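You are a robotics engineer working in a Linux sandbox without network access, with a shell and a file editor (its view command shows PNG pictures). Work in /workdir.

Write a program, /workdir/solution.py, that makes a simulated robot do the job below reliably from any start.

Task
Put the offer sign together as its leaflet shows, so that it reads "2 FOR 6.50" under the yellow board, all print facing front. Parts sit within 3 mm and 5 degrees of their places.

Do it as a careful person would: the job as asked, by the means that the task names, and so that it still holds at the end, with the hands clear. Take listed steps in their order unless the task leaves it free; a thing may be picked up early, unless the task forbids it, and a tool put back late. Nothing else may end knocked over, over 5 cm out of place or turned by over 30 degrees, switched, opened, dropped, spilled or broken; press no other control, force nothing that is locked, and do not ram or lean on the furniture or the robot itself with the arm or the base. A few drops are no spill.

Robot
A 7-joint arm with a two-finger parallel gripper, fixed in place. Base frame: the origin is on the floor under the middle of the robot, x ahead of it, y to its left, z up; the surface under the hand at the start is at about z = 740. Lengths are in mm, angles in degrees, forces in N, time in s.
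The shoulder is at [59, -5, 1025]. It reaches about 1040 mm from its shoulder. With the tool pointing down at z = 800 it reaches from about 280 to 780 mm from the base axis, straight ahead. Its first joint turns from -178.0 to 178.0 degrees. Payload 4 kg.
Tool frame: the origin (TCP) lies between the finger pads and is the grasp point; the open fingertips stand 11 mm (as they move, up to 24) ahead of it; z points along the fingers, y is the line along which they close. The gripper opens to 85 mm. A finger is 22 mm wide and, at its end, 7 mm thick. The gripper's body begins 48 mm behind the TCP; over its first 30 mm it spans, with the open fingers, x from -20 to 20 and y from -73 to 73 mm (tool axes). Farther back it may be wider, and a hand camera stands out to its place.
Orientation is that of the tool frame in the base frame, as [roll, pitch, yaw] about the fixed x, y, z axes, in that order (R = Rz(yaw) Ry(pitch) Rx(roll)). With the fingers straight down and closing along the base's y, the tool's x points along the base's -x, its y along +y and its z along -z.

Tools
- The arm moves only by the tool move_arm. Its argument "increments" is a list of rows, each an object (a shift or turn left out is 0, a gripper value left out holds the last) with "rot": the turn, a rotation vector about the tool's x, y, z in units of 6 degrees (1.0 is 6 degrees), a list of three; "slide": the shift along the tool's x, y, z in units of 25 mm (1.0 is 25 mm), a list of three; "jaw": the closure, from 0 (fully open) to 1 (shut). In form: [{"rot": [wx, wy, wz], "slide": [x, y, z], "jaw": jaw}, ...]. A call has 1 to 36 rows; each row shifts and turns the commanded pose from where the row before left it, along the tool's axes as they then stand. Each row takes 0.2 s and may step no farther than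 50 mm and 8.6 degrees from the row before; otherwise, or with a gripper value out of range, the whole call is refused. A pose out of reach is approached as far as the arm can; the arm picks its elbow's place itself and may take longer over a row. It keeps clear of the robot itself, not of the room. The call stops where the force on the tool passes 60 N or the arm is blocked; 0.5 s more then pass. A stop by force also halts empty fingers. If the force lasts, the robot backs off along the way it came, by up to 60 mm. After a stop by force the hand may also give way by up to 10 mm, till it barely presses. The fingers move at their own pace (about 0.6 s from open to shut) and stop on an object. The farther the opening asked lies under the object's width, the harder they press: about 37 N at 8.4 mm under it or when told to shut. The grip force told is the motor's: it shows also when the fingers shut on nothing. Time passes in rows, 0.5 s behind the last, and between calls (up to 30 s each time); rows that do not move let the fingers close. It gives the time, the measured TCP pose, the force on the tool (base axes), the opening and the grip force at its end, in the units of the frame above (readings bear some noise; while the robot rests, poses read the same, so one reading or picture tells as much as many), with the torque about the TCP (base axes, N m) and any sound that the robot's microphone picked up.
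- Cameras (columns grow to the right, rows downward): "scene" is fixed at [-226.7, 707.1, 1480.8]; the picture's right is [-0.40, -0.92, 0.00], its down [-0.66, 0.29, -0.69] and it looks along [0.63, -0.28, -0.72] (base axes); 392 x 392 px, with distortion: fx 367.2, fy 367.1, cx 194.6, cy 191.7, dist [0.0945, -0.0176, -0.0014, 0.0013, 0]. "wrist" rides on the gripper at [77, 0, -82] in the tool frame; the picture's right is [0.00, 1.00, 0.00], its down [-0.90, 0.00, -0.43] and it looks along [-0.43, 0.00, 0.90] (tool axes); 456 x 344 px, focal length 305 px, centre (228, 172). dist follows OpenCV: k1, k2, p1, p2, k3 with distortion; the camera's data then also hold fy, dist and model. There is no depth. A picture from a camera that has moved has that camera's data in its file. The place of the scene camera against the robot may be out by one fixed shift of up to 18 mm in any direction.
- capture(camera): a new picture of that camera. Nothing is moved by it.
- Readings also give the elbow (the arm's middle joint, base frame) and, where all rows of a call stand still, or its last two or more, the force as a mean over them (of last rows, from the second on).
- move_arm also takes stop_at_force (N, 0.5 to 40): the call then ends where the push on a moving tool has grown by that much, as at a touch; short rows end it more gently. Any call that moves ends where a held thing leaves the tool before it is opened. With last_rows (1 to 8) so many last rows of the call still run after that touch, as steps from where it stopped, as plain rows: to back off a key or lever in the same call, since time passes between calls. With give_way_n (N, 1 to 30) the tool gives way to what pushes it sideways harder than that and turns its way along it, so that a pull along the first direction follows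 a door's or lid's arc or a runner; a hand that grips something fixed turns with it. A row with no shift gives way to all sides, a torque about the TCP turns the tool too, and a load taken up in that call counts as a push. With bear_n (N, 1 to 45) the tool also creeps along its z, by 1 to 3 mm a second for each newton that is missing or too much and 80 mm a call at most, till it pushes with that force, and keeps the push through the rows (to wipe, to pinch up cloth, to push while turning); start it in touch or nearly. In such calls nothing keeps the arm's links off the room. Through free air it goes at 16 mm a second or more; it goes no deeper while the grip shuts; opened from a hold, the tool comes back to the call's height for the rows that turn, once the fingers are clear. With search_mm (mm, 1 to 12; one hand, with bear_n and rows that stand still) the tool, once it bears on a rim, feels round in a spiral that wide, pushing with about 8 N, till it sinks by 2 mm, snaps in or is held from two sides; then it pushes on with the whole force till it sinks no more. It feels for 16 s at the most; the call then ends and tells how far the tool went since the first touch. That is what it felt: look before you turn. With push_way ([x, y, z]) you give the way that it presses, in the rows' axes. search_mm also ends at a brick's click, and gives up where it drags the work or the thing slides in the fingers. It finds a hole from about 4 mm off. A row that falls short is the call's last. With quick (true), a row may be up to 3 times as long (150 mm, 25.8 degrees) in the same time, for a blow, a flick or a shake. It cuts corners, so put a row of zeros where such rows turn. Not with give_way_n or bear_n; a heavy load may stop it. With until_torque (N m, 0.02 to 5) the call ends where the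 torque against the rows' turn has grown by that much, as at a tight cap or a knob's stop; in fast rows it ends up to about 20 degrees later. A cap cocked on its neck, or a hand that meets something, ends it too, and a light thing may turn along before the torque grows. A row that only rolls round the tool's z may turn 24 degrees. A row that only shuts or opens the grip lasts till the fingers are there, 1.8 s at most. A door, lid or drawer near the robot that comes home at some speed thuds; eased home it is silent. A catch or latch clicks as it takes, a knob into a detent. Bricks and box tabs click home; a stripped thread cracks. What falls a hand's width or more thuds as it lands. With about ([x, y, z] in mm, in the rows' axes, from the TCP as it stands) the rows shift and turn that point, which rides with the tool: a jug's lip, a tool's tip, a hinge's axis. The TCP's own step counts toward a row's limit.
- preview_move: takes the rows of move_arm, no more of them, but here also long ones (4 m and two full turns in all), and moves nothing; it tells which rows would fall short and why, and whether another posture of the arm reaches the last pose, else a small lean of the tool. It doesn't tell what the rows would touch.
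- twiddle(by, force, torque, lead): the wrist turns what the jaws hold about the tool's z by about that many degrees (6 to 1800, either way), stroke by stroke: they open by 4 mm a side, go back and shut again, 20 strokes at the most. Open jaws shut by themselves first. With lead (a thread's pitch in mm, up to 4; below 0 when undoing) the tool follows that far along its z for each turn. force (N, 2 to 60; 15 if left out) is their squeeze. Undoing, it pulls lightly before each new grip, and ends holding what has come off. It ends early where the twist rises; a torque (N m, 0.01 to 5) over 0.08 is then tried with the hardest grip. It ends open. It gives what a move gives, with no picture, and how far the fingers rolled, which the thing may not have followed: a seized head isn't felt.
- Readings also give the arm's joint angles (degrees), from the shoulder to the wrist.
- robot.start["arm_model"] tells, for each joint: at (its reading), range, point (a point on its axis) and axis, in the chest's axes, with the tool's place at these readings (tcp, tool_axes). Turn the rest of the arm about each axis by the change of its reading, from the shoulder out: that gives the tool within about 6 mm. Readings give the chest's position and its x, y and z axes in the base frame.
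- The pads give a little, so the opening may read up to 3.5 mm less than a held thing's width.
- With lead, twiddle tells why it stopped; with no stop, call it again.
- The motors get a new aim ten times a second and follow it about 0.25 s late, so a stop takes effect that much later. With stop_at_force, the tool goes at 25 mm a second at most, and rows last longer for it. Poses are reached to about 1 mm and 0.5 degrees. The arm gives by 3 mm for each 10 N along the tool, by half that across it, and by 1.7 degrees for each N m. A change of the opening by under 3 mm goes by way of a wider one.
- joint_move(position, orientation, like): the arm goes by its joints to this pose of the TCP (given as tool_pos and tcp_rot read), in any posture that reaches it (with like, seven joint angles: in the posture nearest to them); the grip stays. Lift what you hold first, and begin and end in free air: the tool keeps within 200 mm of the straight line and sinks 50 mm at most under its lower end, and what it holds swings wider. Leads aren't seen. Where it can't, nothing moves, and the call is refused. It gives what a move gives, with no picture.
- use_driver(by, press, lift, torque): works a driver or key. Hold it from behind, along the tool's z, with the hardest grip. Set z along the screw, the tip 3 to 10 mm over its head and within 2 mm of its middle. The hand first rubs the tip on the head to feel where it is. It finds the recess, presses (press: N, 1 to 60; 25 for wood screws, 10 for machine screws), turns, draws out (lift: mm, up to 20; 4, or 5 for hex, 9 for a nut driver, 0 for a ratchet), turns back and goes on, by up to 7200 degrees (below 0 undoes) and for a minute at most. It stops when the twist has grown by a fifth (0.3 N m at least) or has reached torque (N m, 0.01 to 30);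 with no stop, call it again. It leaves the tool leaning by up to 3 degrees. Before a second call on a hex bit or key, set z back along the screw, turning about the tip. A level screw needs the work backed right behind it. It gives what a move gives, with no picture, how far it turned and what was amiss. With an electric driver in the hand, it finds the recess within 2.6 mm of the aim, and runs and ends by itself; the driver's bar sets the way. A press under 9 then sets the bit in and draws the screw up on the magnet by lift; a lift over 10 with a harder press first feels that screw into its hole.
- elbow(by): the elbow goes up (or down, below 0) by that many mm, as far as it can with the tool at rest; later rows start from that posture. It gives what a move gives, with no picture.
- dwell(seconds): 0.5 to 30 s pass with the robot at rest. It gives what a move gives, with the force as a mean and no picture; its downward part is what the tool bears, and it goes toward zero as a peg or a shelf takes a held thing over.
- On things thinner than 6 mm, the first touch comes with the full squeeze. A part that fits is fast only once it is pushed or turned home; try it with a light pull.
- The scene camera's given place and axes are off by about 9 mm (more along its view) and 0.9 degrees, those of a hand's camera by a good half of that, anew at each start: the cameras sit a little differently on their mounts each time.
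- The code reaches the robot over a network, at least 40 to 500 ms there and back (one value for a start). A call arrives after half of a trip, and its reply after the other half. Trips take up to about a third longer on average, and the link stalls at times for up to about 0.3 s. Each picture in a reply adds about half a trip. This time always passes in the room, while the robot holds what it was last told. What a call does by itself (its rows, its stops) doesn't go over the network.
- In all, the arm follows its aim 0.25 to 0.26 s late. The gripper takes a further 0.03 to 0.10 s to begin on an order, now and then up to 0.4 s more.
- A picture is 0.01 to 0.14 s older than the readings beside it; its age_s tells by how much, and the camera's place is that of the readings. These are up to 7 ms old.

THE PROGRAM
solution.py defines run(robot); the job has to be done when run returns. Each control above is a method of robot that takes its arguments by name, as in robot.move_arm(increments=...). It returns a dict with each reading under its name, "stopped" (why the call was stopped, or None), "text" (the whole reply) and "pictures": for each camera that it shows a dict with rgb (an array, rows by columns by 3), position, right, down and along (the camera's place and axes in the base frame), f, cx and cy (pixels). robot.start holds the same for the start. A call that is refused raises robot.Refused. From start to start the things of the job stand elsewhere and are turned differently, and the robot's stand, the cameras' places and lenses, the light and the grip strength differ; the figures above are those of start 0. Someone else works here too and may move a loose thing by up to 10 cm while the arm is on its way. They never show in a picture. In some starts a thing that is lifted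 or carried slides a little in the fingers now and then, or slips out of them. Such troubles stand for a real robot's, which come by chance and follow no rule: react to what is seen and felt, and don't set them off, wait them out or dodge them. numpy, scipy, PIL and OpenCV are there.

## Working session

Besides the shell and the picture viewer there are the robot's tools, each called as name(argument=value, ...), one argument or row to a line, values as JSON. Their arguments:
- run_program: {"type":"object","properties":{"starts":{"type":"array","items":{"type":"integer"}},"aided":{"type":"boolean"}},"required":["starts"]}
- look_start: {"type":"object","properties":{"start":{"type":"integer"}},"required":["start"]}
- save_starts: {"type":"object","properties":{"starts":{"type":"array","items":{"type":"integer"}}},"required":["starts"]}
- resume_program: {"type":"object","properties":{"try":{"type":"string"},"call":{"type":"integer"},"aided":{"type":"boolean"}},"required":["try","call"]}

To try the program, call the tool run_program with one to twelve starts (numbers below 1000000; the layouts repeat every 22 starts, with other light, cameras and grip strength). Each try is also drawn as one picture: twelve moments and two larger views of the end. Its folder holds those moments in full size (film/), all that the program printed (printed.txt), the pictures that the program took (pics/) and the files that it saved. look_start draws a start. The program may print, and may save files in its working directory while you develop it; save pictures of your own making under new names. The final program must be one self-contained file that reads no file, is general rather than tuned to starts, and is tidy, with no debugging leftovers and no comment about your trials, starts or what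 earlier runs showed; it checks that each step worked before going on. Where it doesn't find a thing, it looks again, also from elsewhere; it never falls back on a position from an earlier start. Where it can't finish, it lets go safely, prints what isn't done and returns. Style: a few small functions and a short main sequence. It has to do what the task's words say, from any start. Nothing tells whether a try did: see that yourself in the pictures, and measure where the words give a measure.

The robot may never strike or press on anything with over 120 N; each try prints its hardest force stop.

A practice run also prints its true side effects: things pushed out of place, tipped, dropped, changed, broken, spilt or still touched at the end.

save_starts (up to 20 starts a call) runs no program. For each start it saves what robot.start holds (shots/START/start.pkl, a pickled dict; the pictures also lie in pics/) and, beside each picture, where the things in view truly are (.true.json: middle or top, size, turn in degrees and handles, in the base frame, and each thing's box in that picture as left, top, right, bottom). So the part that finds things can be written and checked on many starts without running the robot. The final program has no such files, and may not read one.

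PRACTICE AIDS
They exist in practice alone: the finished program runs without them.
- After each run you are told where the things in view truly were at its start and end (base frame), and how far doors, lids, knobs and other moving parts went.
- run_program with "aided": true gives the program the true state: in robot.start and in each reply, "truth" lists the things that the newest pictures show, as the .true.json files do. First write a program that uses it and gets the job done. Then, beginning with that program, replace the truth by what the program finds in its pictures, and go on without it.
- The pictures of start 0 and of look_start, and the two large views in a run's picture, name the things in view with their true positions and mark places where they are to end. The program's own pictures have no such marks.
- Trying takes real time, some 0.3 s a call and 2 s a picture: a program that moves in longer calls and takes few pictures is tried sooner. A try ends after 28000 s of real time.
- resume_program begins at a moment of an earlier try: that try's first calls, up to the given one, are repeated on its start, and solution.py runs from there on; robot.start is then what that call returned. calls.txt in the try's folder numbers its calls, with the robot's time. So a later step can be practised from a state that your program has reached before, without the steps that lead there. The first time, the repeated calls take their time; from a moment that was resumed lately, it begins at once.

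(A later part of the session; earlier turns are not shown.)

```bash
cd /workdir && cat src/1_geometry.py src/2_vision.py
```

```text
"""Put the offer sign together: "2 FOR 6.50", end piece, two posts, yellow board.

Things are found by fitting their known shapes to the hand camera's pictures. Each part is
measured again in the hand, lowered into its joint under a force stop, and checked in place.
Poses are 4 x 4 matrices in the base frame; lengths are in mm, angles in degrees.
"""
from collections import namedtuple
from dataclasses import dataclass, replace
from functools import cached_property, lru_cache
from itertools import combinations, product

import cv2
import numpy as np
from numpy.linalg import inv, norm
from scipy.ndimage import maximum_filter
from scipy.spatial.transform import Rotation

TABLE = 740.0
OPEN = 85.0


class Trouble(Exception):
    """A step went wrong: look at the table again and retry."""


# ---------------------------------------------------------------- geometry

def pose(shift=(0, 0, 0), turn=(0, 0, 0)):
    T = np.eye(4)
    T[:3, :3] = Rotation.from_rotvec(turn, degrees=True).as_matrix()
    T[:3, 3] = shift
    return T


def spin(yaw):
    return pose(turn=(0, 0, yaw))


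def up(height):
    return pose((0, 0, height))


def apply(T, points):
    return np.asarray(points, float) @ T[:3, :3].T + T[:3, 3]


def turn_of(T):
    return Rotation.from_matrix(T[:3, :3]).as_rotvec(degrees=True)


def bearing(v):
    return np.degrees(np.arctan2(v[1], v[0]))


def wrap(angle):
    return (angle + 180) % 360 - 180


def unit(v):
    return v / norm(v)


def ramp(x, zero, one):
    return np.clip((x - zero) / (one - zero), 0, 1)


def nudges(frame, span, steps):
    """A grid of motions: shifts along and turns about the frame's axes, up to span each way."""
    steps = np.int32(np.greater(span, 0) * steps)
    grid = np.array(list(product(*[np.arange(-n, n + 1) * s / max(n, 1) for s, n in zip(span, steps)])))
    moves = np.tile(np.eye(4), (len(grid), 1, 1))
    moves[:, :3, :3] = Rotation.from_rotvec(grid[:, 3:], degrees=True).as_matrix()
    moves[:, :3, 3] = grid[:, :3]
    return frame @ moves @ inv(frame)


# A solid is convex and has eight corners: four below, four above.
FACES = np.array([(0, 1, 2, 3), (4, 5, 6, 7), (0, 1, 5, 4), (1, 2, 6, 5), (2, 3, 7, 6), (3, 0, 4, 7)])


def rect(x0, x1, y0, y1):
    return [(x0, y0), (x1, y0), (x1, y1), (x0, y1)]


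def prism(outline, z0, z1, top=None):
    return np.array([(x, y, z0) for x, y in outline] + [(x, y, z1) for x, y in top or outline], float)


def box(x0, x1, y0, y1, z0, z1):
    return prism(rect(x0, x1, y0, y1), z0, z1)


def both(solid):
    return [solid, solid * (1, -1, 1)]


def planes(solids):
    corners = solids[:, FACES]
    middle = corners.mean(2)
    normal = np.cross(corners[:, :, 2] - corners[:, :, 0], corners[:, :, 3] - corners[:, :, 1])
    outward = np.sign(((middle - solids.mean(1)[:, None]) * normal).sum(-1))
    normal *= (outward / norm(normal, axis=-1))[..., None]
    return normal, (normal * middle).sum(-1)


def heights(points, solids):
    """How far each point lies outside each face of each solid: faces x solids x points."""
    normal, offset = planes(solids)
    return normal.transpose(1, 0, 2) @ points.T - offset.T[..., None]


def distance(points, solids):
    return heights(points, solids).max(0).min(0)


def hidden(points, eye, solids):
    """Whether a solid lies between the eye and each point."""
    h = heights(np.vstack([points, eye]), solids) + 0.05
    a, b = h[..., :-1], h[..., -1:]
    crossing = a / np.where(abs(a - b) < 1e-9, 1e-9, a - b)
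    enter = np.where(a > 0, np.where(b > 0, 2, crossing), 0).max(0)
    leave = np.where((b > 0) & (a <= 0), crossing, 1).min(0)
    return (enter < leave).any(0)


class Shape:
    """A union of solids, with points spaced along its outer edges."""

    def __init__(self, name, colours, solids, step=2.5):
        self.name, self.colours, self.solids, self.step = name, colours.split(), np.array(solids), step
        low, high = self.solids.min((0, 1)), self.solids.max((0, 1))
        self.centre, self.size = (low + high) / 2, high - low
        rows = []
        for corners, normal in zip(self.solids, planes(self.solids)[0]):
            for i, j in combinations(range(6), 2):
                shared = sorted(set(FACES[i]) & set(FACES[j]))
                if shared:
                    a, b = corners[shared]
                    count = max(1, round(norm(b - a) / step))
                    rows += [(a + (b - a) * (k + 0.5) / count, unit(b - a), normal[i], normal[j])
                             for k in range(count)]
        point, along, n1, n2 = np.array(rows).transpose(1, 0, 2)
        outer = np.minimum(distance(point + 0.1 * n1 - 0.05 * n2, self.solids),
                           distance(point + 0.1 * n2 - 0.05 * n1, self.solids)) > 0
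        self.points, self.along = point[outer], along[outer]

    @cached_property
    def cloud(self):
        """Points scattered in and closely around the shape."""
        random = np.random.default_rng(0)
        points = random.choice(self.points, 400)
        points[:100] = (points[:100] + points[100:200]) / 2
        return points + random.normal(0, 2 + self.size.max() / 30, points.shape)


# ---------------------------------------------------------------- the kit
# In a part's own axes x runs along the sign to the right, -y is its front and z is up.

def tongue(x):
    return [prism([(x - 5.2, -5.5), (x, -3.4), (x, 3.4), (x - 5.2, 5.5)], 3, 47)]


def lips(x, z0, z1):
    return both(prism([(x - 5.5, 6.5), (x, 3.9), (x, 11), (x - 5.5, 11)], z0, z1))


def socket(x0, x1, middle, z0, z1):
    return [box(x0, middle - 5.35, -11, 11, z0, z1), box(middle + 5.35, x1, -11, 11, z0, z1),
            *both(box(middle - 5.35, middle + 5.35, 5.35, 11, z0, z1))]


def block(length):
    half = length / 2
    return Shape("block", "red", [box(-half, half - 5.5, -11, 11, 0, 50), *tongue(-half), *lips(half, 0, 50)])


def fingertip(opening):
    return np.sqrt(57 ** 2 - (opening / 2 - 6) ** 2) - 33


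@lru_cache(None)
def hand_shape(opening):
    """Fingers, links, wrist and camera in the tool frame."""
    half, tip = opening / 2, fingertip(opening)
    return Shape("hand", "black", [
        *both(box(-11.5, 11.5, half, half + 8, tip - 38, tip)),
        *both(prism(rect(-20, 20, half + 1, half + 33), tip - 50, tip - 16, rect(-14, 14, half + 4, half + 17))),
        *both(prism(rect(-20, 20, 0, 60 + half * 0.3), -78, tip - 50, rect(-20, 20, half * 0.7, half + 33))),
        box(-45, 45, -45, 45, -340, -78), box(50, 112, -25, 25, -125, -68)], 8)


FIGURE, POINTED, WORD = block(34), block(44), block(58)
BLOCKS = (FIGURE, POINTED, WORD)
SHAPE_OF = {"2": FIGURE, "5": FIGURE, "0": FIGURE, "3": FIGURE, "6.": POINTED, "8.": POINTED, "FOR": WORD}
END = Shape("end piece", "black", socket(-13.9, 13.8, 1.9, 0, 50) + tongue(-13.9))
TOWER = Shape("tower", "black", socket(-14, 8.5, -2, 0, 50) + lips(14, 0, 50))
PLATE = Shape("foot", "black red", [box(-138.8, 138.8, -36, 36, 0, 12), *both(box(-138.8, 138.8, 12, 36, 12, 17)),
                                    box(131, 138.8, -12, 12, 12, 17), box(-138.8, -131, -12, 12, 12, 17)], 3)
POST = Shape("post", "white", [prism(rect(-4, 4, -4, 4), 0, 3, rect(-4.9, 4.9, -4.9, 4.9)),
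                               box(-4.9, 4.9, -4.9, 4.9, 3, 30), box(-7, 7, -7, 7, 30, 42),
                               box(-7, 0, -7, 7, 42, 105), *both(box(0, 7, 1.85, 7, 42, 100)),
                               *both(prism(rect(0, 7, 1.85, 7), 100, 105, rect(0, 7, 3.9, 7)))], 1.8)
BOARD = Shape("board", "yellow", [box(-117.5, 117.5, -1.5, 1.5, 0, 78)], 3)
RACK = Shape("rack", "wood", [box(-45, 45, -25, 25, 0, 30)], 3)
STAND = Shape("stand", "yellow wood", [box(-80, 80, -30, 30, 0, 22)], 4)
LEAFLET = Shape("leaflet", "white", [prism(rect(-210, 210, -96.5, -90), 0, 265, rect(-210, 210, 90, 96.5))], 7)
RESTS = [pose(), pose(turn=(90, 0, 0)), pose(turn=(0, 90, 0))]
HALF_TURNS = [pose(), spin(180), pose(turn=(180, 0, 0)), pose(turn=(0, 180, 0))]


@dataclass(eq=False)
class Thing:
    shape: Shape
    T: np.ndarray
    score: float = 0.0
    text: str = None

    @property
    def solids(self):
        return apply(self.T, self.shape.solids)

    @property
    def points(self):
        return apply(self.T, self.shape.points)

    @property
    def centre(self):
        return apply(self.T, self.shape.centre)

    @property
    def upright(self):
        return self.T[2, 2] > 0.9

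    def moved(self, motion):
        return replace(self, T=motion @ self.T)

    def turned(self, turn):
        """The thing turned about its own centre, in its own axes."""
        return replace(self, T=self.T @ pose(self.shape.centre) @ turn @ pose(-self.shape.centre))


def joined(shape, *parts):
    return Shape(shape.name, " ".join(shape.colours), np.vstack([shape.solids] + [p.solids for p in parts]),
                 shape.step)


def on_table(shape, spot, turn):
    thing = Thing(shape, turn)
    return thing.moved(pose((*(spot[:2] - thing.centre[:2]), TABLE - thing.solids[..., 2].min())))


TOWER_ON_FOOT = Thing(TOWER, pose((-116.9, 0, 12)))
BOARD_IN_STAND = Thing(BOARD, up(6))
POSTS_IN_RACK = [Thing(POST, pose((x, 0, 6), (0, 0, -90))) for x in (-26, 26)]
FOOT, FULL_STAND = joined(PLATE, TOWER_ON_FOOT), joined(STAND, BOARD_IN_STAND)

# ---------------------------------------------------------------- seeing

CAMERA = pose((77, 0, -81.6), (0, -25.5, 0)) @ spin(90)
SURE = 0.48
Edges = namedtuple("Edges", "points pixels normals lengths")


def blur(image, sigma):
    return cv2.GaussianBlur(np.float32(image), (0, 0), sigma)


def leading(things, count):
    return sorted(things, key=lambda thing: -thing.score)[:count]


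def best(things):
    return leading(things, 1)[0]


def flat(shift, turn):
    return shift, shift, 0, 0, 0, turn


def sample(image, pixels):
    pixels = np.float32(pixels)
    return cv2.remap(image, pixels[..., 0], pixels[..., 1], cv2.INTER_LINEAR, borderMode=cv2.BORDER_REPLICATE)


class View:
    """A picture of the hand camera. mount is the camera's error on its mount."""

    def __init__(self, picture, opening, mount):
        self.image, self.mount = blur(picture["rgb"], 0.6), mount
        self.focal, self.middle = picture["f"], np.array([picture["cx"], picture["cy"]]) - 0.5
        axes = np.column_stack([picture["right"], picture["down"], picture["along"]])
        self.given = pose(picture["position"], turn_of(axes))
        self.tool = self.given @ inv(CAMERA)
        self.fingers = apply(self.tool, hand_shape(round(opening)).solids[:6])

    @property
    def eye(self):
        return (self.given @ self.mount)[:3, 3]

    def project(self, points):
        p = apply(inv(self.given @ self.mount), points)
        return self.focal * p[..., :2] / np.maximum(p[..., 2:], 1) + self.middle

    def project_moved(self, moves, points):
        return self.project(points @ moves[:, :3, :3].transpose(0, 2, 1) + moves[:, None, :3, 3])

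    def point_at(self, pixel, z):
        ray = (self.given @ self.mount)[:3, :3] @ np.append((pixel - self.middle) / self.focal, 1)
        return self.eye + ray * (z - self.eye[2]) / min(ray[2], -0.01)

    def cover(self, solids):
        """Mask of the pixels that these solids cover, slightly widened."""
        mask = np.zeros(self.image.shape[:2], np.uint8)
        for corners in self.project(solids):
            cv2.fillConvexPoly(mask, cv2.convexHull(np.int32(np.round(corners))), 1)
        return np.float32(cv2.dilate(mask, np.ones((5, 5))))

    @cached_property
    def free(self):
        free = 1 - self.cover(self.fingers)
        free[[0, -1]] = free[:, [0, -1]] = 0
        return free

    @cached_property
    def masks(self):
        """How much each pixel looks like each material, judged against the table's own colour."""
        r, g, b = np.log(self.image + 8).transpose(2, 0, 1)
        beige = (abs(r - g - 0.1) < 0.17) & (abs(b - g + 0.25) < 0.19) & (g > np.percentile(g, 35))
        red, blue, light = (c - np.median(c[beige] if beige.any() else c) for c in (r - g, b - g, g))
        masks = {
            "red": ramp(red, 0.15, 0.4) * ramp(blue, -0.25, 0),
            "black": ramp(3 * blue - light, 0.5, 0.9) * ramp(light, -0.05, -0.25) * ramp(abs(red), 0.35, 0.22),
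            "wood": ramp(red - blue, 0.06, 0.2) * ramp(red, 0.45, 0.35) * ramp(blue, -0.6, -0.4),
            "yellow": ramp(blue, -0.3, -0.6),
            "white": ramp(blue - red, 0.07, 0.17) * ramp(light, -0.8, -0.5),
            "table": ramp(abs(red) + abs(blue), 0.17, 0.08) * ramp(light, -1.1, -0.7)}
        return {name: np.float32(mask) * self.free for name, mask in masks.items()}

    @cached_property
    def edge_field(self):
        """Edge strength, as a vector at twice the angle of the edge's normal."""
        image = np.log(blur(self.image, 0.8) + 25)
        gy, gx = np.gradient(image, axis=(0, 1))
        xx, yy, xy = (gx * gx).sum(2), (gy * gy).sum(2), (gx * gy).sum(2)
        return blur(np.dstack([xx - yy, 2 * xy]) / (xx + yy + 0.05 ** 2)[..., None], 0.7)

    def edges(self, thing, others=()):
        """The thing's edge points that this picture should show."""
        shape = thing.shape
        points = apply(thing.T, shape.points)
        pixels = self.project(points)
        along = self.project(apply(thing.T, shape.points + shape.along)) - pixels
        scale = norm(along, axis=1)
        seen = ((pixels > 4) & (pixels < np.array(self.image.shape[1::-1]) - 5)).all(1)
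        seen &= scale * norm(points - self.eye, axis=1) > 0.2 * self.focal
        solids = np.concatenate([thing.solids, self.fingers] + [other.solids for other in others])
        seen[seen] = ~hidden(points[seen], self.eye, solids)
        in_shadow = points[:, 2] < TABLE + 1
        lengths = scale * shape.step * np.where(in_shadow, 0.4, 1)
        return Edges(shape.points[seen], pixels[seen],
                     along[seen, ::-1] * (-1, 1) / scale[seen, None], lengths[seen])

    def nearest_steps(self, edges, reach):
        """For each edge point: how far along its normal the picture has a step, and how clear it is."""
        if not len(edges.points):
            return np.zeros(0), np.zeros(0)
        offsets = np.arange(-reach - 1.5, reach + 1.6, 0.5)
        across = edges.pixels[:, None] + offsets[:, None] * edges.normals[:, None]
        along = edges.normals[:, None, ::-1] * (-1, 1)
        colour = sum(sample(self.image, across + k * along) for k in (-1.5, -0.5, 0.5, 1.5)) / 4
        slope = norm(colour[:, 4:] + colour[:, 3:-1] - colour[:, 1:-3] - colour[:, :-4], axis=2) / 3
        left, mid, right, offsets = slope[:, :-2], slope[:, 1:-1], slope[:, 2:], offsets[3:-3]
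        merit = ((mid >= left) & (mid > right)) * mid / (mid + 15) * np.exp(-(offsets / reach) ** 2)
        best = np.arange(len(merit)), merit.argmax(1)
        left, mid, right, found = left[best], mid[best], right[best], merit[best] > 0
        fine = found * 0.25 * (right - left) / np.maximum(2 * mid - left - right, 1e-3)
        return offsets[best[1]] + fine, found * mid ** 2 / (mid ** 2 + 16)

    def support(self, thing, others=()):
        """The share of the thing's expected edges that the picture bears out."""
        edges = self.edges(thing, others)
        offset, clearness = self.nearest_steps(edges, 2)
        return edges.lengths @ (clearness * np.exp(-offset ** 2)) / (edges.lengths.sum() + 15)


def fit(thing, views, frame, sigma, others=(), reaches=(3, 2, 2), mount_sigma=(0,) * 6):
    """Move the thing (and the camera's mount) till its edges lie on those in the pictures."""
    sigma = np.diag(np.r_[sigma, mount_sigma])
    sigma = sigma[sigma.any(1)]
    mount, x, eye = views[0].mount, np.zeros(len(sigma)), np.eye(len(sigma))

    def placed(x):
        change = x @ sigma
        for view in views:
            view.mount = mount @ pose(change[6:9], change[9:])
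        return thing.moved(frame @ pose(change[:3], change[3:6]) @ inv(frame))

    def across(x):
        T = placed(x).T
        return np.concatenate([(view.project(apply(T, e.points)) * e.normals).sum(1)
                               for view, e in zip(views, edges)])

    for reach in reaches:
        edges = [view.edges(placed(x), others) for view in views]
        offset, weight = np.hstack([view.nearest_steps(e, reach) for view, e in zip(views, edges)])
        weight *= np.concatenate([e.lengths for e in edges]) / 3
        slopes = (np.array([across(x + 0.01 * d) for d in eye]) - across(x)) / 0.01
        step = np.zeros(len(x))
        for scale in reach * np.array([0.7, 0.4, 0.25, 0.25]):
            weighted = slopes * weight / (1 + ((step @ slopes - offset) / scale) ** 2)
            step = np.linalg.solve(weighted @ slopes.T + eye, weighted @ offset - x)
        x = x + step
    result = placed(x)
    result.score = min(view.support(result, others) for view in views)
    return result


def match_edges(view, thing, span, others, frame):
    """Move the thing, within span, to where its edges best meet those of the picture."""
    edges = view.edges(thing, others)
    if len(edges.points) < 10:
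        return replace(thing, score=0.0)
    points, (nx, ny) = apply(thing.T, edges.points), edges.normals.T
    swing = np.radians(norm(points - frame[:3, 3], axis=1).mean())
    pixels = np.repeat([1, swing], 3) * span * view.focal / norm(points - view.eye, axis=1).mean()
    moves = nudges(frame, span, np.round(pixels / 2))
    strength = sample(view.edge_field, view.project_moved(moves, points))
    merit = (strength * np.c_[nx * nx - ny * ny, 2 * nx * ny]).sum(2) @ edges.lengths / edges.lengths.sum()
    return replace(thing.moved(moves[merit.argmax()]), score=merit.max())


def track(view, thing, span, others=(), frame=None):
    """Measure the thing's pose, which lies within span of where it is thought to be."""
    frame = pose(thing.centre) if frame is None else frame
    return best(fit(start, [view], frame, span, others)
                for start in (thing, match_edges(view, thing, span, others, frame)))


def colour_mask(view, shape, others):
    """+1 where the picture has the shape's colours, -1 where it has not, 0 where something hides it."""
    mask = np.minimum(sum(view.masks[colour] for colour in shape.colours), 1)
    if shape in BLOCKS:
        outlines, _ = cv2.findContours(np.uint8(mask > 0.5), cv2.RETR_EXTERNAL, cv2.CHAIN_APPROX_NONE)
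        filled = cv2.drawContours(np.zeros_like(mask), outlines, -1, 1, cv2.FILLED)
        mask = np.maximum(mask, cv2.erode(filled, np.ones((3, 3))))
    return np.float32((2 * mask - 1) * view.free * np.prod([1 - view.cover(t.solids) for t in others], axis=0))


def match_outline(view, mask, thing, span, steps=2):
    """Move the thing, within span, to where its outline best holds the colour mask."""
    cloud = apply(thing.T, thing.shape.cloud)
    inside = hidden(2 * cloud - view.eye, view.eye, thing.solids)
    moves = nudges(pose(thing.centre), span, steps)
    weights = np.where(inside, 0.5 / max(inside.sum(), 1), -0.5 / max((~inside).sum(), 1))
    merit = sample(mask, view.project_moved(moves, cloud)) @ weights
    return replace(thing.moved(moves[merit.argmax()]), score=merit.max())


def explain(view, shapes, pixel, others=(), fallen=False):
    """The shape and pose of a thing on the table that best explain the picture around this pixel."""
    mask, guesses, size = colour_mask(view, shapes[0], others), [], shapes[0].size.max()
    reach, steps, keep = (size * 0.45 - 10, 7, 2) if size > 80 else (8, 2, 24 if fallen else 12)
    for shape, rest, yaw in product(shapes, RESTS if fallen else RESTS[:1], range(0, 180, 15)):
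        spot = view.point_at(pixel, on_table(shape, np.zeros(2), rest).centre[2])
        guess = match_outline(view, mask, on_table(shape, spot, spin(yaw) @ rest), flat(reach, 0), steps)
        guesses.append(match_outline(view, mask, guess, flat(reach / 4, 6 * (size > 80))))
    span = flat(7, 400 / size)
    guesses = [match_edges(view, match_outline(view, mask, guess, flat(reach / 10, 2)).turned(turn), span, others,
                           pose(guess.centre))
               for guess, turn in product(leading(guesses, keep), HALF_TURNS if fallen else HALF_TURNS[:2])]
    things = [fit(guess, [view], pose(guess.centre), span, others) for guess in leading(guesses, 5)]
    return best(replace(t, score=(t.score + match_outline(view, mask, t, flat(0, 0)).score) / 2) for t in things)


def detect(view, shapes, others=(), fallen=False):
    """Everything in the picture that might have one of these shapes, apart from the other things."""
    mask = np.maximum(colour_mask(view, shapes[0], others), 0)
    size = np.sqrt(np.prod(np.sort(shapes[0].size)[1:]))
    sigma = size / 3.5 * view.focal / (view.eye[2] - TABLE)
    blobs = blur(mask, sigma) - 0.8 * blur(mask, 2 * sigma)
    peaks = (blobs == maximum_filter(blobs, int(2 * sigma) + 1)) & (blobs > 0.08)
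    peaks &= blur(view.masks["table"], 2.5 * sigma) > 0.25
    pixels = sorted(np.argwhere(peaks), key=lambda p: -blobs[tuple(p)])[:10 if size < 60 else 4]
    return [explain(view, shapes, pixel[::-1], others, fallen) for pixel in pixels]


def find_leaflet(views, guess):
    """The leaflet is white paper with bare table in front of it and at both sides."""
    x, y = np.mgrid[-260:261:20, -138:0:12].reshape(2, -1)
    paper = (abs(x) < 210) & (y > -96.5)
    points = np.c_[x, y, paper * (y + 96.5) * 1.42]
    for share in (1, 0.2, 0.05):
        moves = nudges(guess, np.array([240, 150, 0, 0, 0, 35]) * share, 7)
        merit = sum(sample(view.masks["white"] - view.masks["table"],
                           view.project_moved(moves, apply(guess, points))) for view in views)
        guess = moves[(np.clip(merit, -1, 1) @ (paper - paper.mean())).argmax()] @ guess
    return Thing(LEAFLET, guess)


def find(views, shapes, count, others, fallen=False):
    """Up to count things of these shapes, each taken from the picture that shows it best."""
    found, guesses = [], [(thing.score + 0.3 * sample(view.free, view.project(thing.points)[None]).mean(), thing)
                          for view in views for thing in detect(view, shapes, others, fallen) if thing.score > SURE]
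    for _, thing in sorted(guesses, key=lambda guess: -guess[0]):
        points = np.vstack([thing.points, (thing.points + thing.centre) / 2])
        if all((distance(points, other.solids) < 0).mean() < 0.03 for other in others + found):
            found.append(thing)
    return found[:count]


def fit_mount(views, foot, others):
    """Fit the foot and the camera's mount together. The first four views show the whole foot."""
    seen = []
    for view in views[:4]:
        guess, mask = foot, colour_mask(view, foot.shape, ())
        for span in (24, 8):
            guess = match_outline(view, mask, guess, (span, span, span / 2, 0, 0, span / 8), 3)
        seen.append(track(view, guess, (5, 5, 9, 0, 0, 1.5), others))
    terms = np.vstack([np.c_[np.eye(3)[:, :2], -view.given[:3, :3]] for view in views[:4]])
    answer = np.linalg.lstsq(terms, np.concatenate([t.centre - foot.centre for t in seen]), rcond=None)[0]
    for view in views:
        view.mount = view.mount @ pose(answer[2:])
    foot = on_table(foot.shape, foot.centre[:2] + answer[:2], spin(bearing(sum(t.T[:, 0] for t in seen))))
    return fit(foot, views, foot.T, (9, 9, 0, 0, 0, 2), others, (6, 5, 4, 3, 2, 2), (9, 9, 9, 0.6, 0.6, 0.6))
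```

```bash
cd /workdir && cat src/3_print.py src/4_arm.py src/5_bench.py
```

```text
# The left 30 mm of each block's front, in cells of 3 mm.
PRINTS = dict(zip(("2", "5", "0", "3", "6.", "8.", "FOR"), np.array([".+#".index(c) for c in "".join("""
..++##++.. .++++++++. ...++++... ..++###+.. ...+##+... ..++##++.. ..........
.+######+. .+#######. ..+####+.. .+######+. ..+#####.. .+######.. ..........
.+##++###. .+##+++++. .+###+##+. .+##++###. .+###+##+. .###++##+. ..........
.+#+..+##. .+##...... .+##+.+##. .+#+..+##. .+##..+++. .##+..##+. .####.+###
......+##. .+##++++.. .###..+##. ......+##. .##++++... .+##..##+. +#++++##+#
.....+##+. .+######+. .##+..+##+ ....####+. .######+.. ..######.. +#+..+#+..
....+###+. .+##++###. .##+...##+ ....####+. .#######+. ..######.. +##+++#...
...+##++.. ..++..+##+ .##+...##+ ....++###. .##+..+#+. .+#+++##+. +#++++#..+
..+##+.... .......##+ .+#+..+##. .++...+##+ .##+..+##. .##+..+##. .#....#+++
.+##+..... .+++...##+ .+#+..+#+. .##+..+##+ .+#+..+#+. .##+..+#+. .+....++++
.++++++++. .++++.+++. .++++++++. .+##++###. .+##++##+. .+##+++#+. ..........
.+++++++++ ..+++++++. ..++++++.. ..++###++. ..+####+.. ..++++++.. ..........
.++++++++. ....+++... ...++++... ...+++++.. ...++++... ...++++... ..........
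""".split())]).reshape(13, 7, 10).transpose(1, 0, 2)))


def front_of(view, thing, image, xs, zs):
    """The image as it lies on the thing's front face, seen square on."""
    x, z = np.meshgrid(xs, zs)
    return sample(image, view.project(apply(thing.T, np.dstack([x, 0 * x - thing.shape.size[1] / 2, z]))))


def facing(view, thing):
    return -thing.T[:3, 1] @ unit(view.eye - thing.centre)


def read_block(view, block):
    """The block with its front where the print is, and with its text if that shows."""
    flip = HALF_TURNS[2]
    shown = block if facing(view, block) > 0 else block.turned(flip)
    if facing(view, shown) < 0.2:
        return block
    left = 2 - block.shape.solids[..., 0].max()
    face = front_of(view, shown, view.image, left + np.arange(0, 30, 0.5), np.arange(43, 4, -0.5))
    ink = cv2.resize(face[..., 1], (10, 13), interpolation=cv2.INTER_AREA)
    if ink.std() < 0.08 * np.median(face[..., 0]):
        return shown.turned(flip)
    likeness, text = max((np.corrcoef(ink.ravel(), cells.ravel())[0, 1], text) for text, cells in PRINTS.items()
                         if SHAPE_OF[text] is block.shape)
    return replace(shown, text=text) if likeness > 0.75 else block


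def read_board(view, board):
    """The board with its front where the red print is."""
    shown = board if facing(view, board) > 0 else board.turned(spin(180))
    face = front_of(view, shown, view.image, np.arange(-80, 80), np.arange(40, 62))
    redness = np.log((face[..., 0] + 8) / (face[..., 1] + 8))
    return shown if np.ptp(np.percentile(redness, (30, 90))) > 0.25 else shown.turned(spin(180))


# ---------------------------------------------------------------- the arm

UPPER_ARM, FOREARM, HAND, REACH = 421.0, 314.0, 310.0, 729.0
DOWN = pose(turn=(180, 0, 0))


class Arm:
    """Moves the tool to poses. aim is the pose last commanded."""

    def __init__(self, robot):
        start = robot.start
        self.robot, self.reply = robot, start
        self.shoulder = np.array(start["arm_model"]["point"][1]) @ start["chest axes"] + start["chest position"]
        self.aim = self.tool

    @property
    def tool(self):
        turn = Rotation.from_euler("xyz", self.reply["tcp_rot"], degrees=True)
        return pose(self.reply["tool_pos"], turn.as_rotvec(degrees=True))

    @property
    def opening(self):
        return float(np.clip(self.reply["gripper_width"], 0, OPEN))

    def wrist(self, T):
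        return apply(T, (0, 0, -HAND)) - self.shoulder

    def posture(self, T):
        """With the elbow up: how far it stands out, and the forearm's direction in the tool's axes."""
        wrist = self.wrist(T)
        span = min(norm(wrist), REACH)
        along = (UPPER_ARM ** 2 - FOREARM ** 2 + span ** 2) / (2 * span)
        upward = unit((0, 0, wrist @ wrist) - wrist * wrist[2])
        elbow = unit(wrist) * along + upward * np.sqrt(max(UPPER_ARM ** 2 - along ** 2, 0))
        return elbow[:2] @ unit(wrist[:2]), unit(wrist - elbow) @ T[:3, :3]

    def reaches(self, T):
        wrist, (elbow, forearm) = self.wrist(T), self.posture(T)
        return (norm(wrist) <= REACH and norm(wrist[:2]) > 240 and elbow > 40
                and -0.35 < forearm[2] < 0.9 and abs(bearing(forearm)) < 167)

    def raised(self, T, z):
        """The pose lifted to that height, and drawn in as far as the arm's reach demands."""
        T = up(max(z - T[2, 3], 0)) @ T
        wrist = self.wrist(T)
        excess = norm(wrist[:2]) - np.sqrt(max(REACH ** 2 - wrist[2] ** 2, 0))
        return pose(-max(excess, 0) * unit(wrist * (1, 1, 0))) @ T

    def between(self, start, goal, step):
        """Poses from start to goal, rolling the way that the last joint allows."""
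        def numbers(T):
            roll = bearing((T[0, 0] - T[1, 1], T[1, 0] + T[0, 1]))
            around = bearing(self.wrist(T)) + bearing(self.posture(T)[1])
            return np.r_[T[:3, 3], turn_of(T @ DOWN @ spin(-roll)), around + wrap(roll - around)]

        a, b = numbers(start), numbers(goal)
        count = int(max(norm((b - a)[:3]) / step, norm((b - a)[3:]) / 7)) + 2
        return [pose(n[:3], n[3:6]) @ spin(n[6]) @ DOWN for n in np.linspace(a, b, count)]

    def move(self, *goals, step=25, **options):
        """Go through the goals. Returns whether the arm got there without a stop."""
        poses = [self.aim]
        for goal in goals:
            if not np.allclose(goal, poses[-1]):
                poses += self.between(poses[-1], goal, step)[1:] + [goal]
        poses += poses[-1:] * 2
        rows = [{"slide": list(D[:3, 3] / 25), "rot": list(turn_of(D) / 6)}
                for D in inv(poses[:-1]) @ poses[1:]]
        for first in range(0, len(rows), 36):
            self.reply = self.robot.move_arm(increments=rows[first:first + 36], **options)
            if self.reply["stopped"] or "out of reach" in self.reply["text"]:
                self.aim = self.tool
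                return False
        error = inv(poses[-1]) @ self.tool
        trust = 0 if norm(self.reply["ft_force"]) > 3 else 0.4 if norm(error[:3, 3]) < 1.2 else 0.9
        self.aim = poses[-1] @ pose(trust * error[:3, 3], trust * turn_of(error))
        return True

    def go(self, *goals, **options):
        if not self.move(*goals, **options):
            raise Trouble(f"the arm stopped on its way ({self.reply['stopped'] or 'out of reach'})")

    def raise_elbow(self):
        if abs(self.reply["joint angles"][2]) > 35:
            self.reply = self.robot.elbow(by=200)
            self.aim = self.tool

    def grip(self, opening):
        self.reply = self.robot.move_arm(increments=[{"jaw": 1 - min(opening, OPEN) / OPEN}, {}, {}])


# ---------------------------------------------------------------- the table

class Bench:
    """What is known of the things on the table, and ways of moving and looking among them."""

    def __init__(self, robot):
        self.robot, self.arm, self.mount = robot, Arm(robot), pose()
        self.things, self.held, self.views, self.upset = [], [], [], False
        self.sign, self.seated = FOOT, [TOWER_ON_FOOT]
        scene = robot.start["pictures"]["scene"]
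        eye, along = np.array(scene["position"]), np.array(scene["along"])
        middle = eye + along * (TABLE - eye[2]) / along[2]
        self.ahead = pose((*self.arm.shoulder[:2], TABLE), (0, 0, bearing(middle - self.arm.shoulder)))

    def all(self, *shapes):
        return [thing for thing in self.things if thing.shape in shapes]

    def the(self, shape):
        if not self.all(shape):
            raise Trouble(f"no {shape.name} is in sight")
        return self.all(shape)[0]

    def update(self, old, *new):
        self.things = [thing for thing in self.things if thing is not old] + list(new)

    def around(self, *things):
        """Whatever else is on the table or in the hand."""
        return [t for t in self.things if t not in things] + [t.moved(self.arm.tool) for t in self.held]

    def clearance(self, T, opening=None, ignore=()):
        """The least gap between the table or its things and the hand with its load at this pose."""
        moving = [Thing(hand_shape(round(opening or self.arm.opening)), T)] + [t.moved(T) for t in self.held]
        points, solids = np.vstack([t.points for t in moving]), np.vstack([t.solids for t in moving])
        gaps = [solids[..., 2].min() - TABLE]
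        for thing in self.things:
            if thing not in ignore and norm(points - thing.centre, axis=1).min() < norm(thing.shape.size) / 2 + 40:
                gaps += [distance(points, thing.solids).min(), distance(thing.points, solids).min()]
        return min(gaps)

    def travel(self, goal):
        """Up, across and down, as low as the things on the way allow."""
        arm = self.arm
        arm.raise_elbow()
        for z in np.arange(min(arm.aim[2, 3], goal[2, 3], TABLE + 400), TABLE + 480, 15):
            start, end = arm.raised(arm.aim, z), arm.raised(goal, z)
            if all(self.clearance(T) > 20 for T in arm.between(start, end, 20)):
                break
        arm.go(start, end, goal)

    def snap(self):
        return View(self.robot.capture(camera="wrist")["pictures"]["wrist"], self.arm.opening, self.mount)

    def holding(self):
        """Whether the part is still between the fingers."""
        if self.held and not 0.5 < self.arm.opening / np.ptp(self.held[0].solids[..., 1]) < 1.6:
            self.held, self.upset = [], True
        return bool(self.held)

    def measure(self, view, thing, span, frame=None):
        """Update the thing's pose from this picture."""
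        seen = track(view, thing, span, self.around(thing), frame)
        if seen.score < 0.4:
            raise Trouble(f"the {thing.shape.name} is not where it was")
        self.update(thing, seen)
        return seen

    def look_at(self, target, sides, slants=(25, 12, 0), away=230):
        """A picture of the target from the first slant and side that the hand can get to."""
        def effort(T):
            return 3 * np.degrees(np.arccos(min(-T[2, 2], 1))) + 2 * len(self.arm.between(self.arm.aim, T, 50))

        for slant, side in product(slants, sides):
            eye = pose(target) @ spin(side) @ pose(turn=(0, slant, 0)) @ up(away) @ DOWN
            poses = [eye @ spin(roll) @ pose(turn=(pitch, 0, 0)) @ inv(CAMERA)
                     for roll, pitch in product(range(0, 360, 15), (-3, 14))]
            for T in sorted(filter(self.arm.reaches, poses), key=effort):
                if T[2, 2] < -0.65 and self.clearance(T) > 25:
                    self.travel(T)
                    return self.snap()
        raise Trouble("there is no way to get a close look")

    def overview(self, turn, lean):
        self.travel(self.ahead @ spin(turn) @ pose((420, 0, 700)) @ DOWN @ pose(turn=(0, lean, 0)) @ up(HAND))
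        return self.snap()

    def survey(self, wide=False):
        """Look over the table and note where everything is."""
        if not self.held:
            self.arm.grip(OPEN)
        stations = product(range(-50, 51, 25), (8, 34)) if wide else product(range(-36, 37, 18), [27])
        views, things = [self.overview(*station) for station in stations], []
        things += find(views, [self.sign], 1, things)
        things += find(views, [FULL_STAND], 1, things)
        if things:
            behind = pose((*things[-1].centre[:2], TABLE), (0, 0, bearing(things[-1].centre - self.arm.shoulder)))
            things.append(find_leaflet(views, behind @ pose((200, 0, 0), (0, 0, -90))))
        things += find(views, [RACK], 1, things)
        things += [post.moved(t.T) for t in things if t.shape is RACK for post in POSTS_IN_RACK]
        things += find(views, BLOCKS, 7, things, self.upset)
        things += find(views, [END], 1, things, self.upset)
        self.views, self.things = views, things

    def calibrate(self):
        """Find how the camera sits on its mount, from pictures of the foot taken from all sides."""
        foot = self.the(self.sign)
        side = bearing(foot.centre - self.arm.shoulder)
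        views = [self.look_at(foot.centre, [side + turn], away=270) for turn in (-135, -45, 45, 135)]
        views += [self.look_at(TOWER_ON_FOOT.moved(foot.T).centre, [side + turn], away=200) for turn in (90, -90)]
        foot = fit_mount(views, foot, self.around(foot))
        if foot.score < 0.4:
            raise Trouble("the pictures of the foot do not agree")
        self.mount = views[0].mount
```

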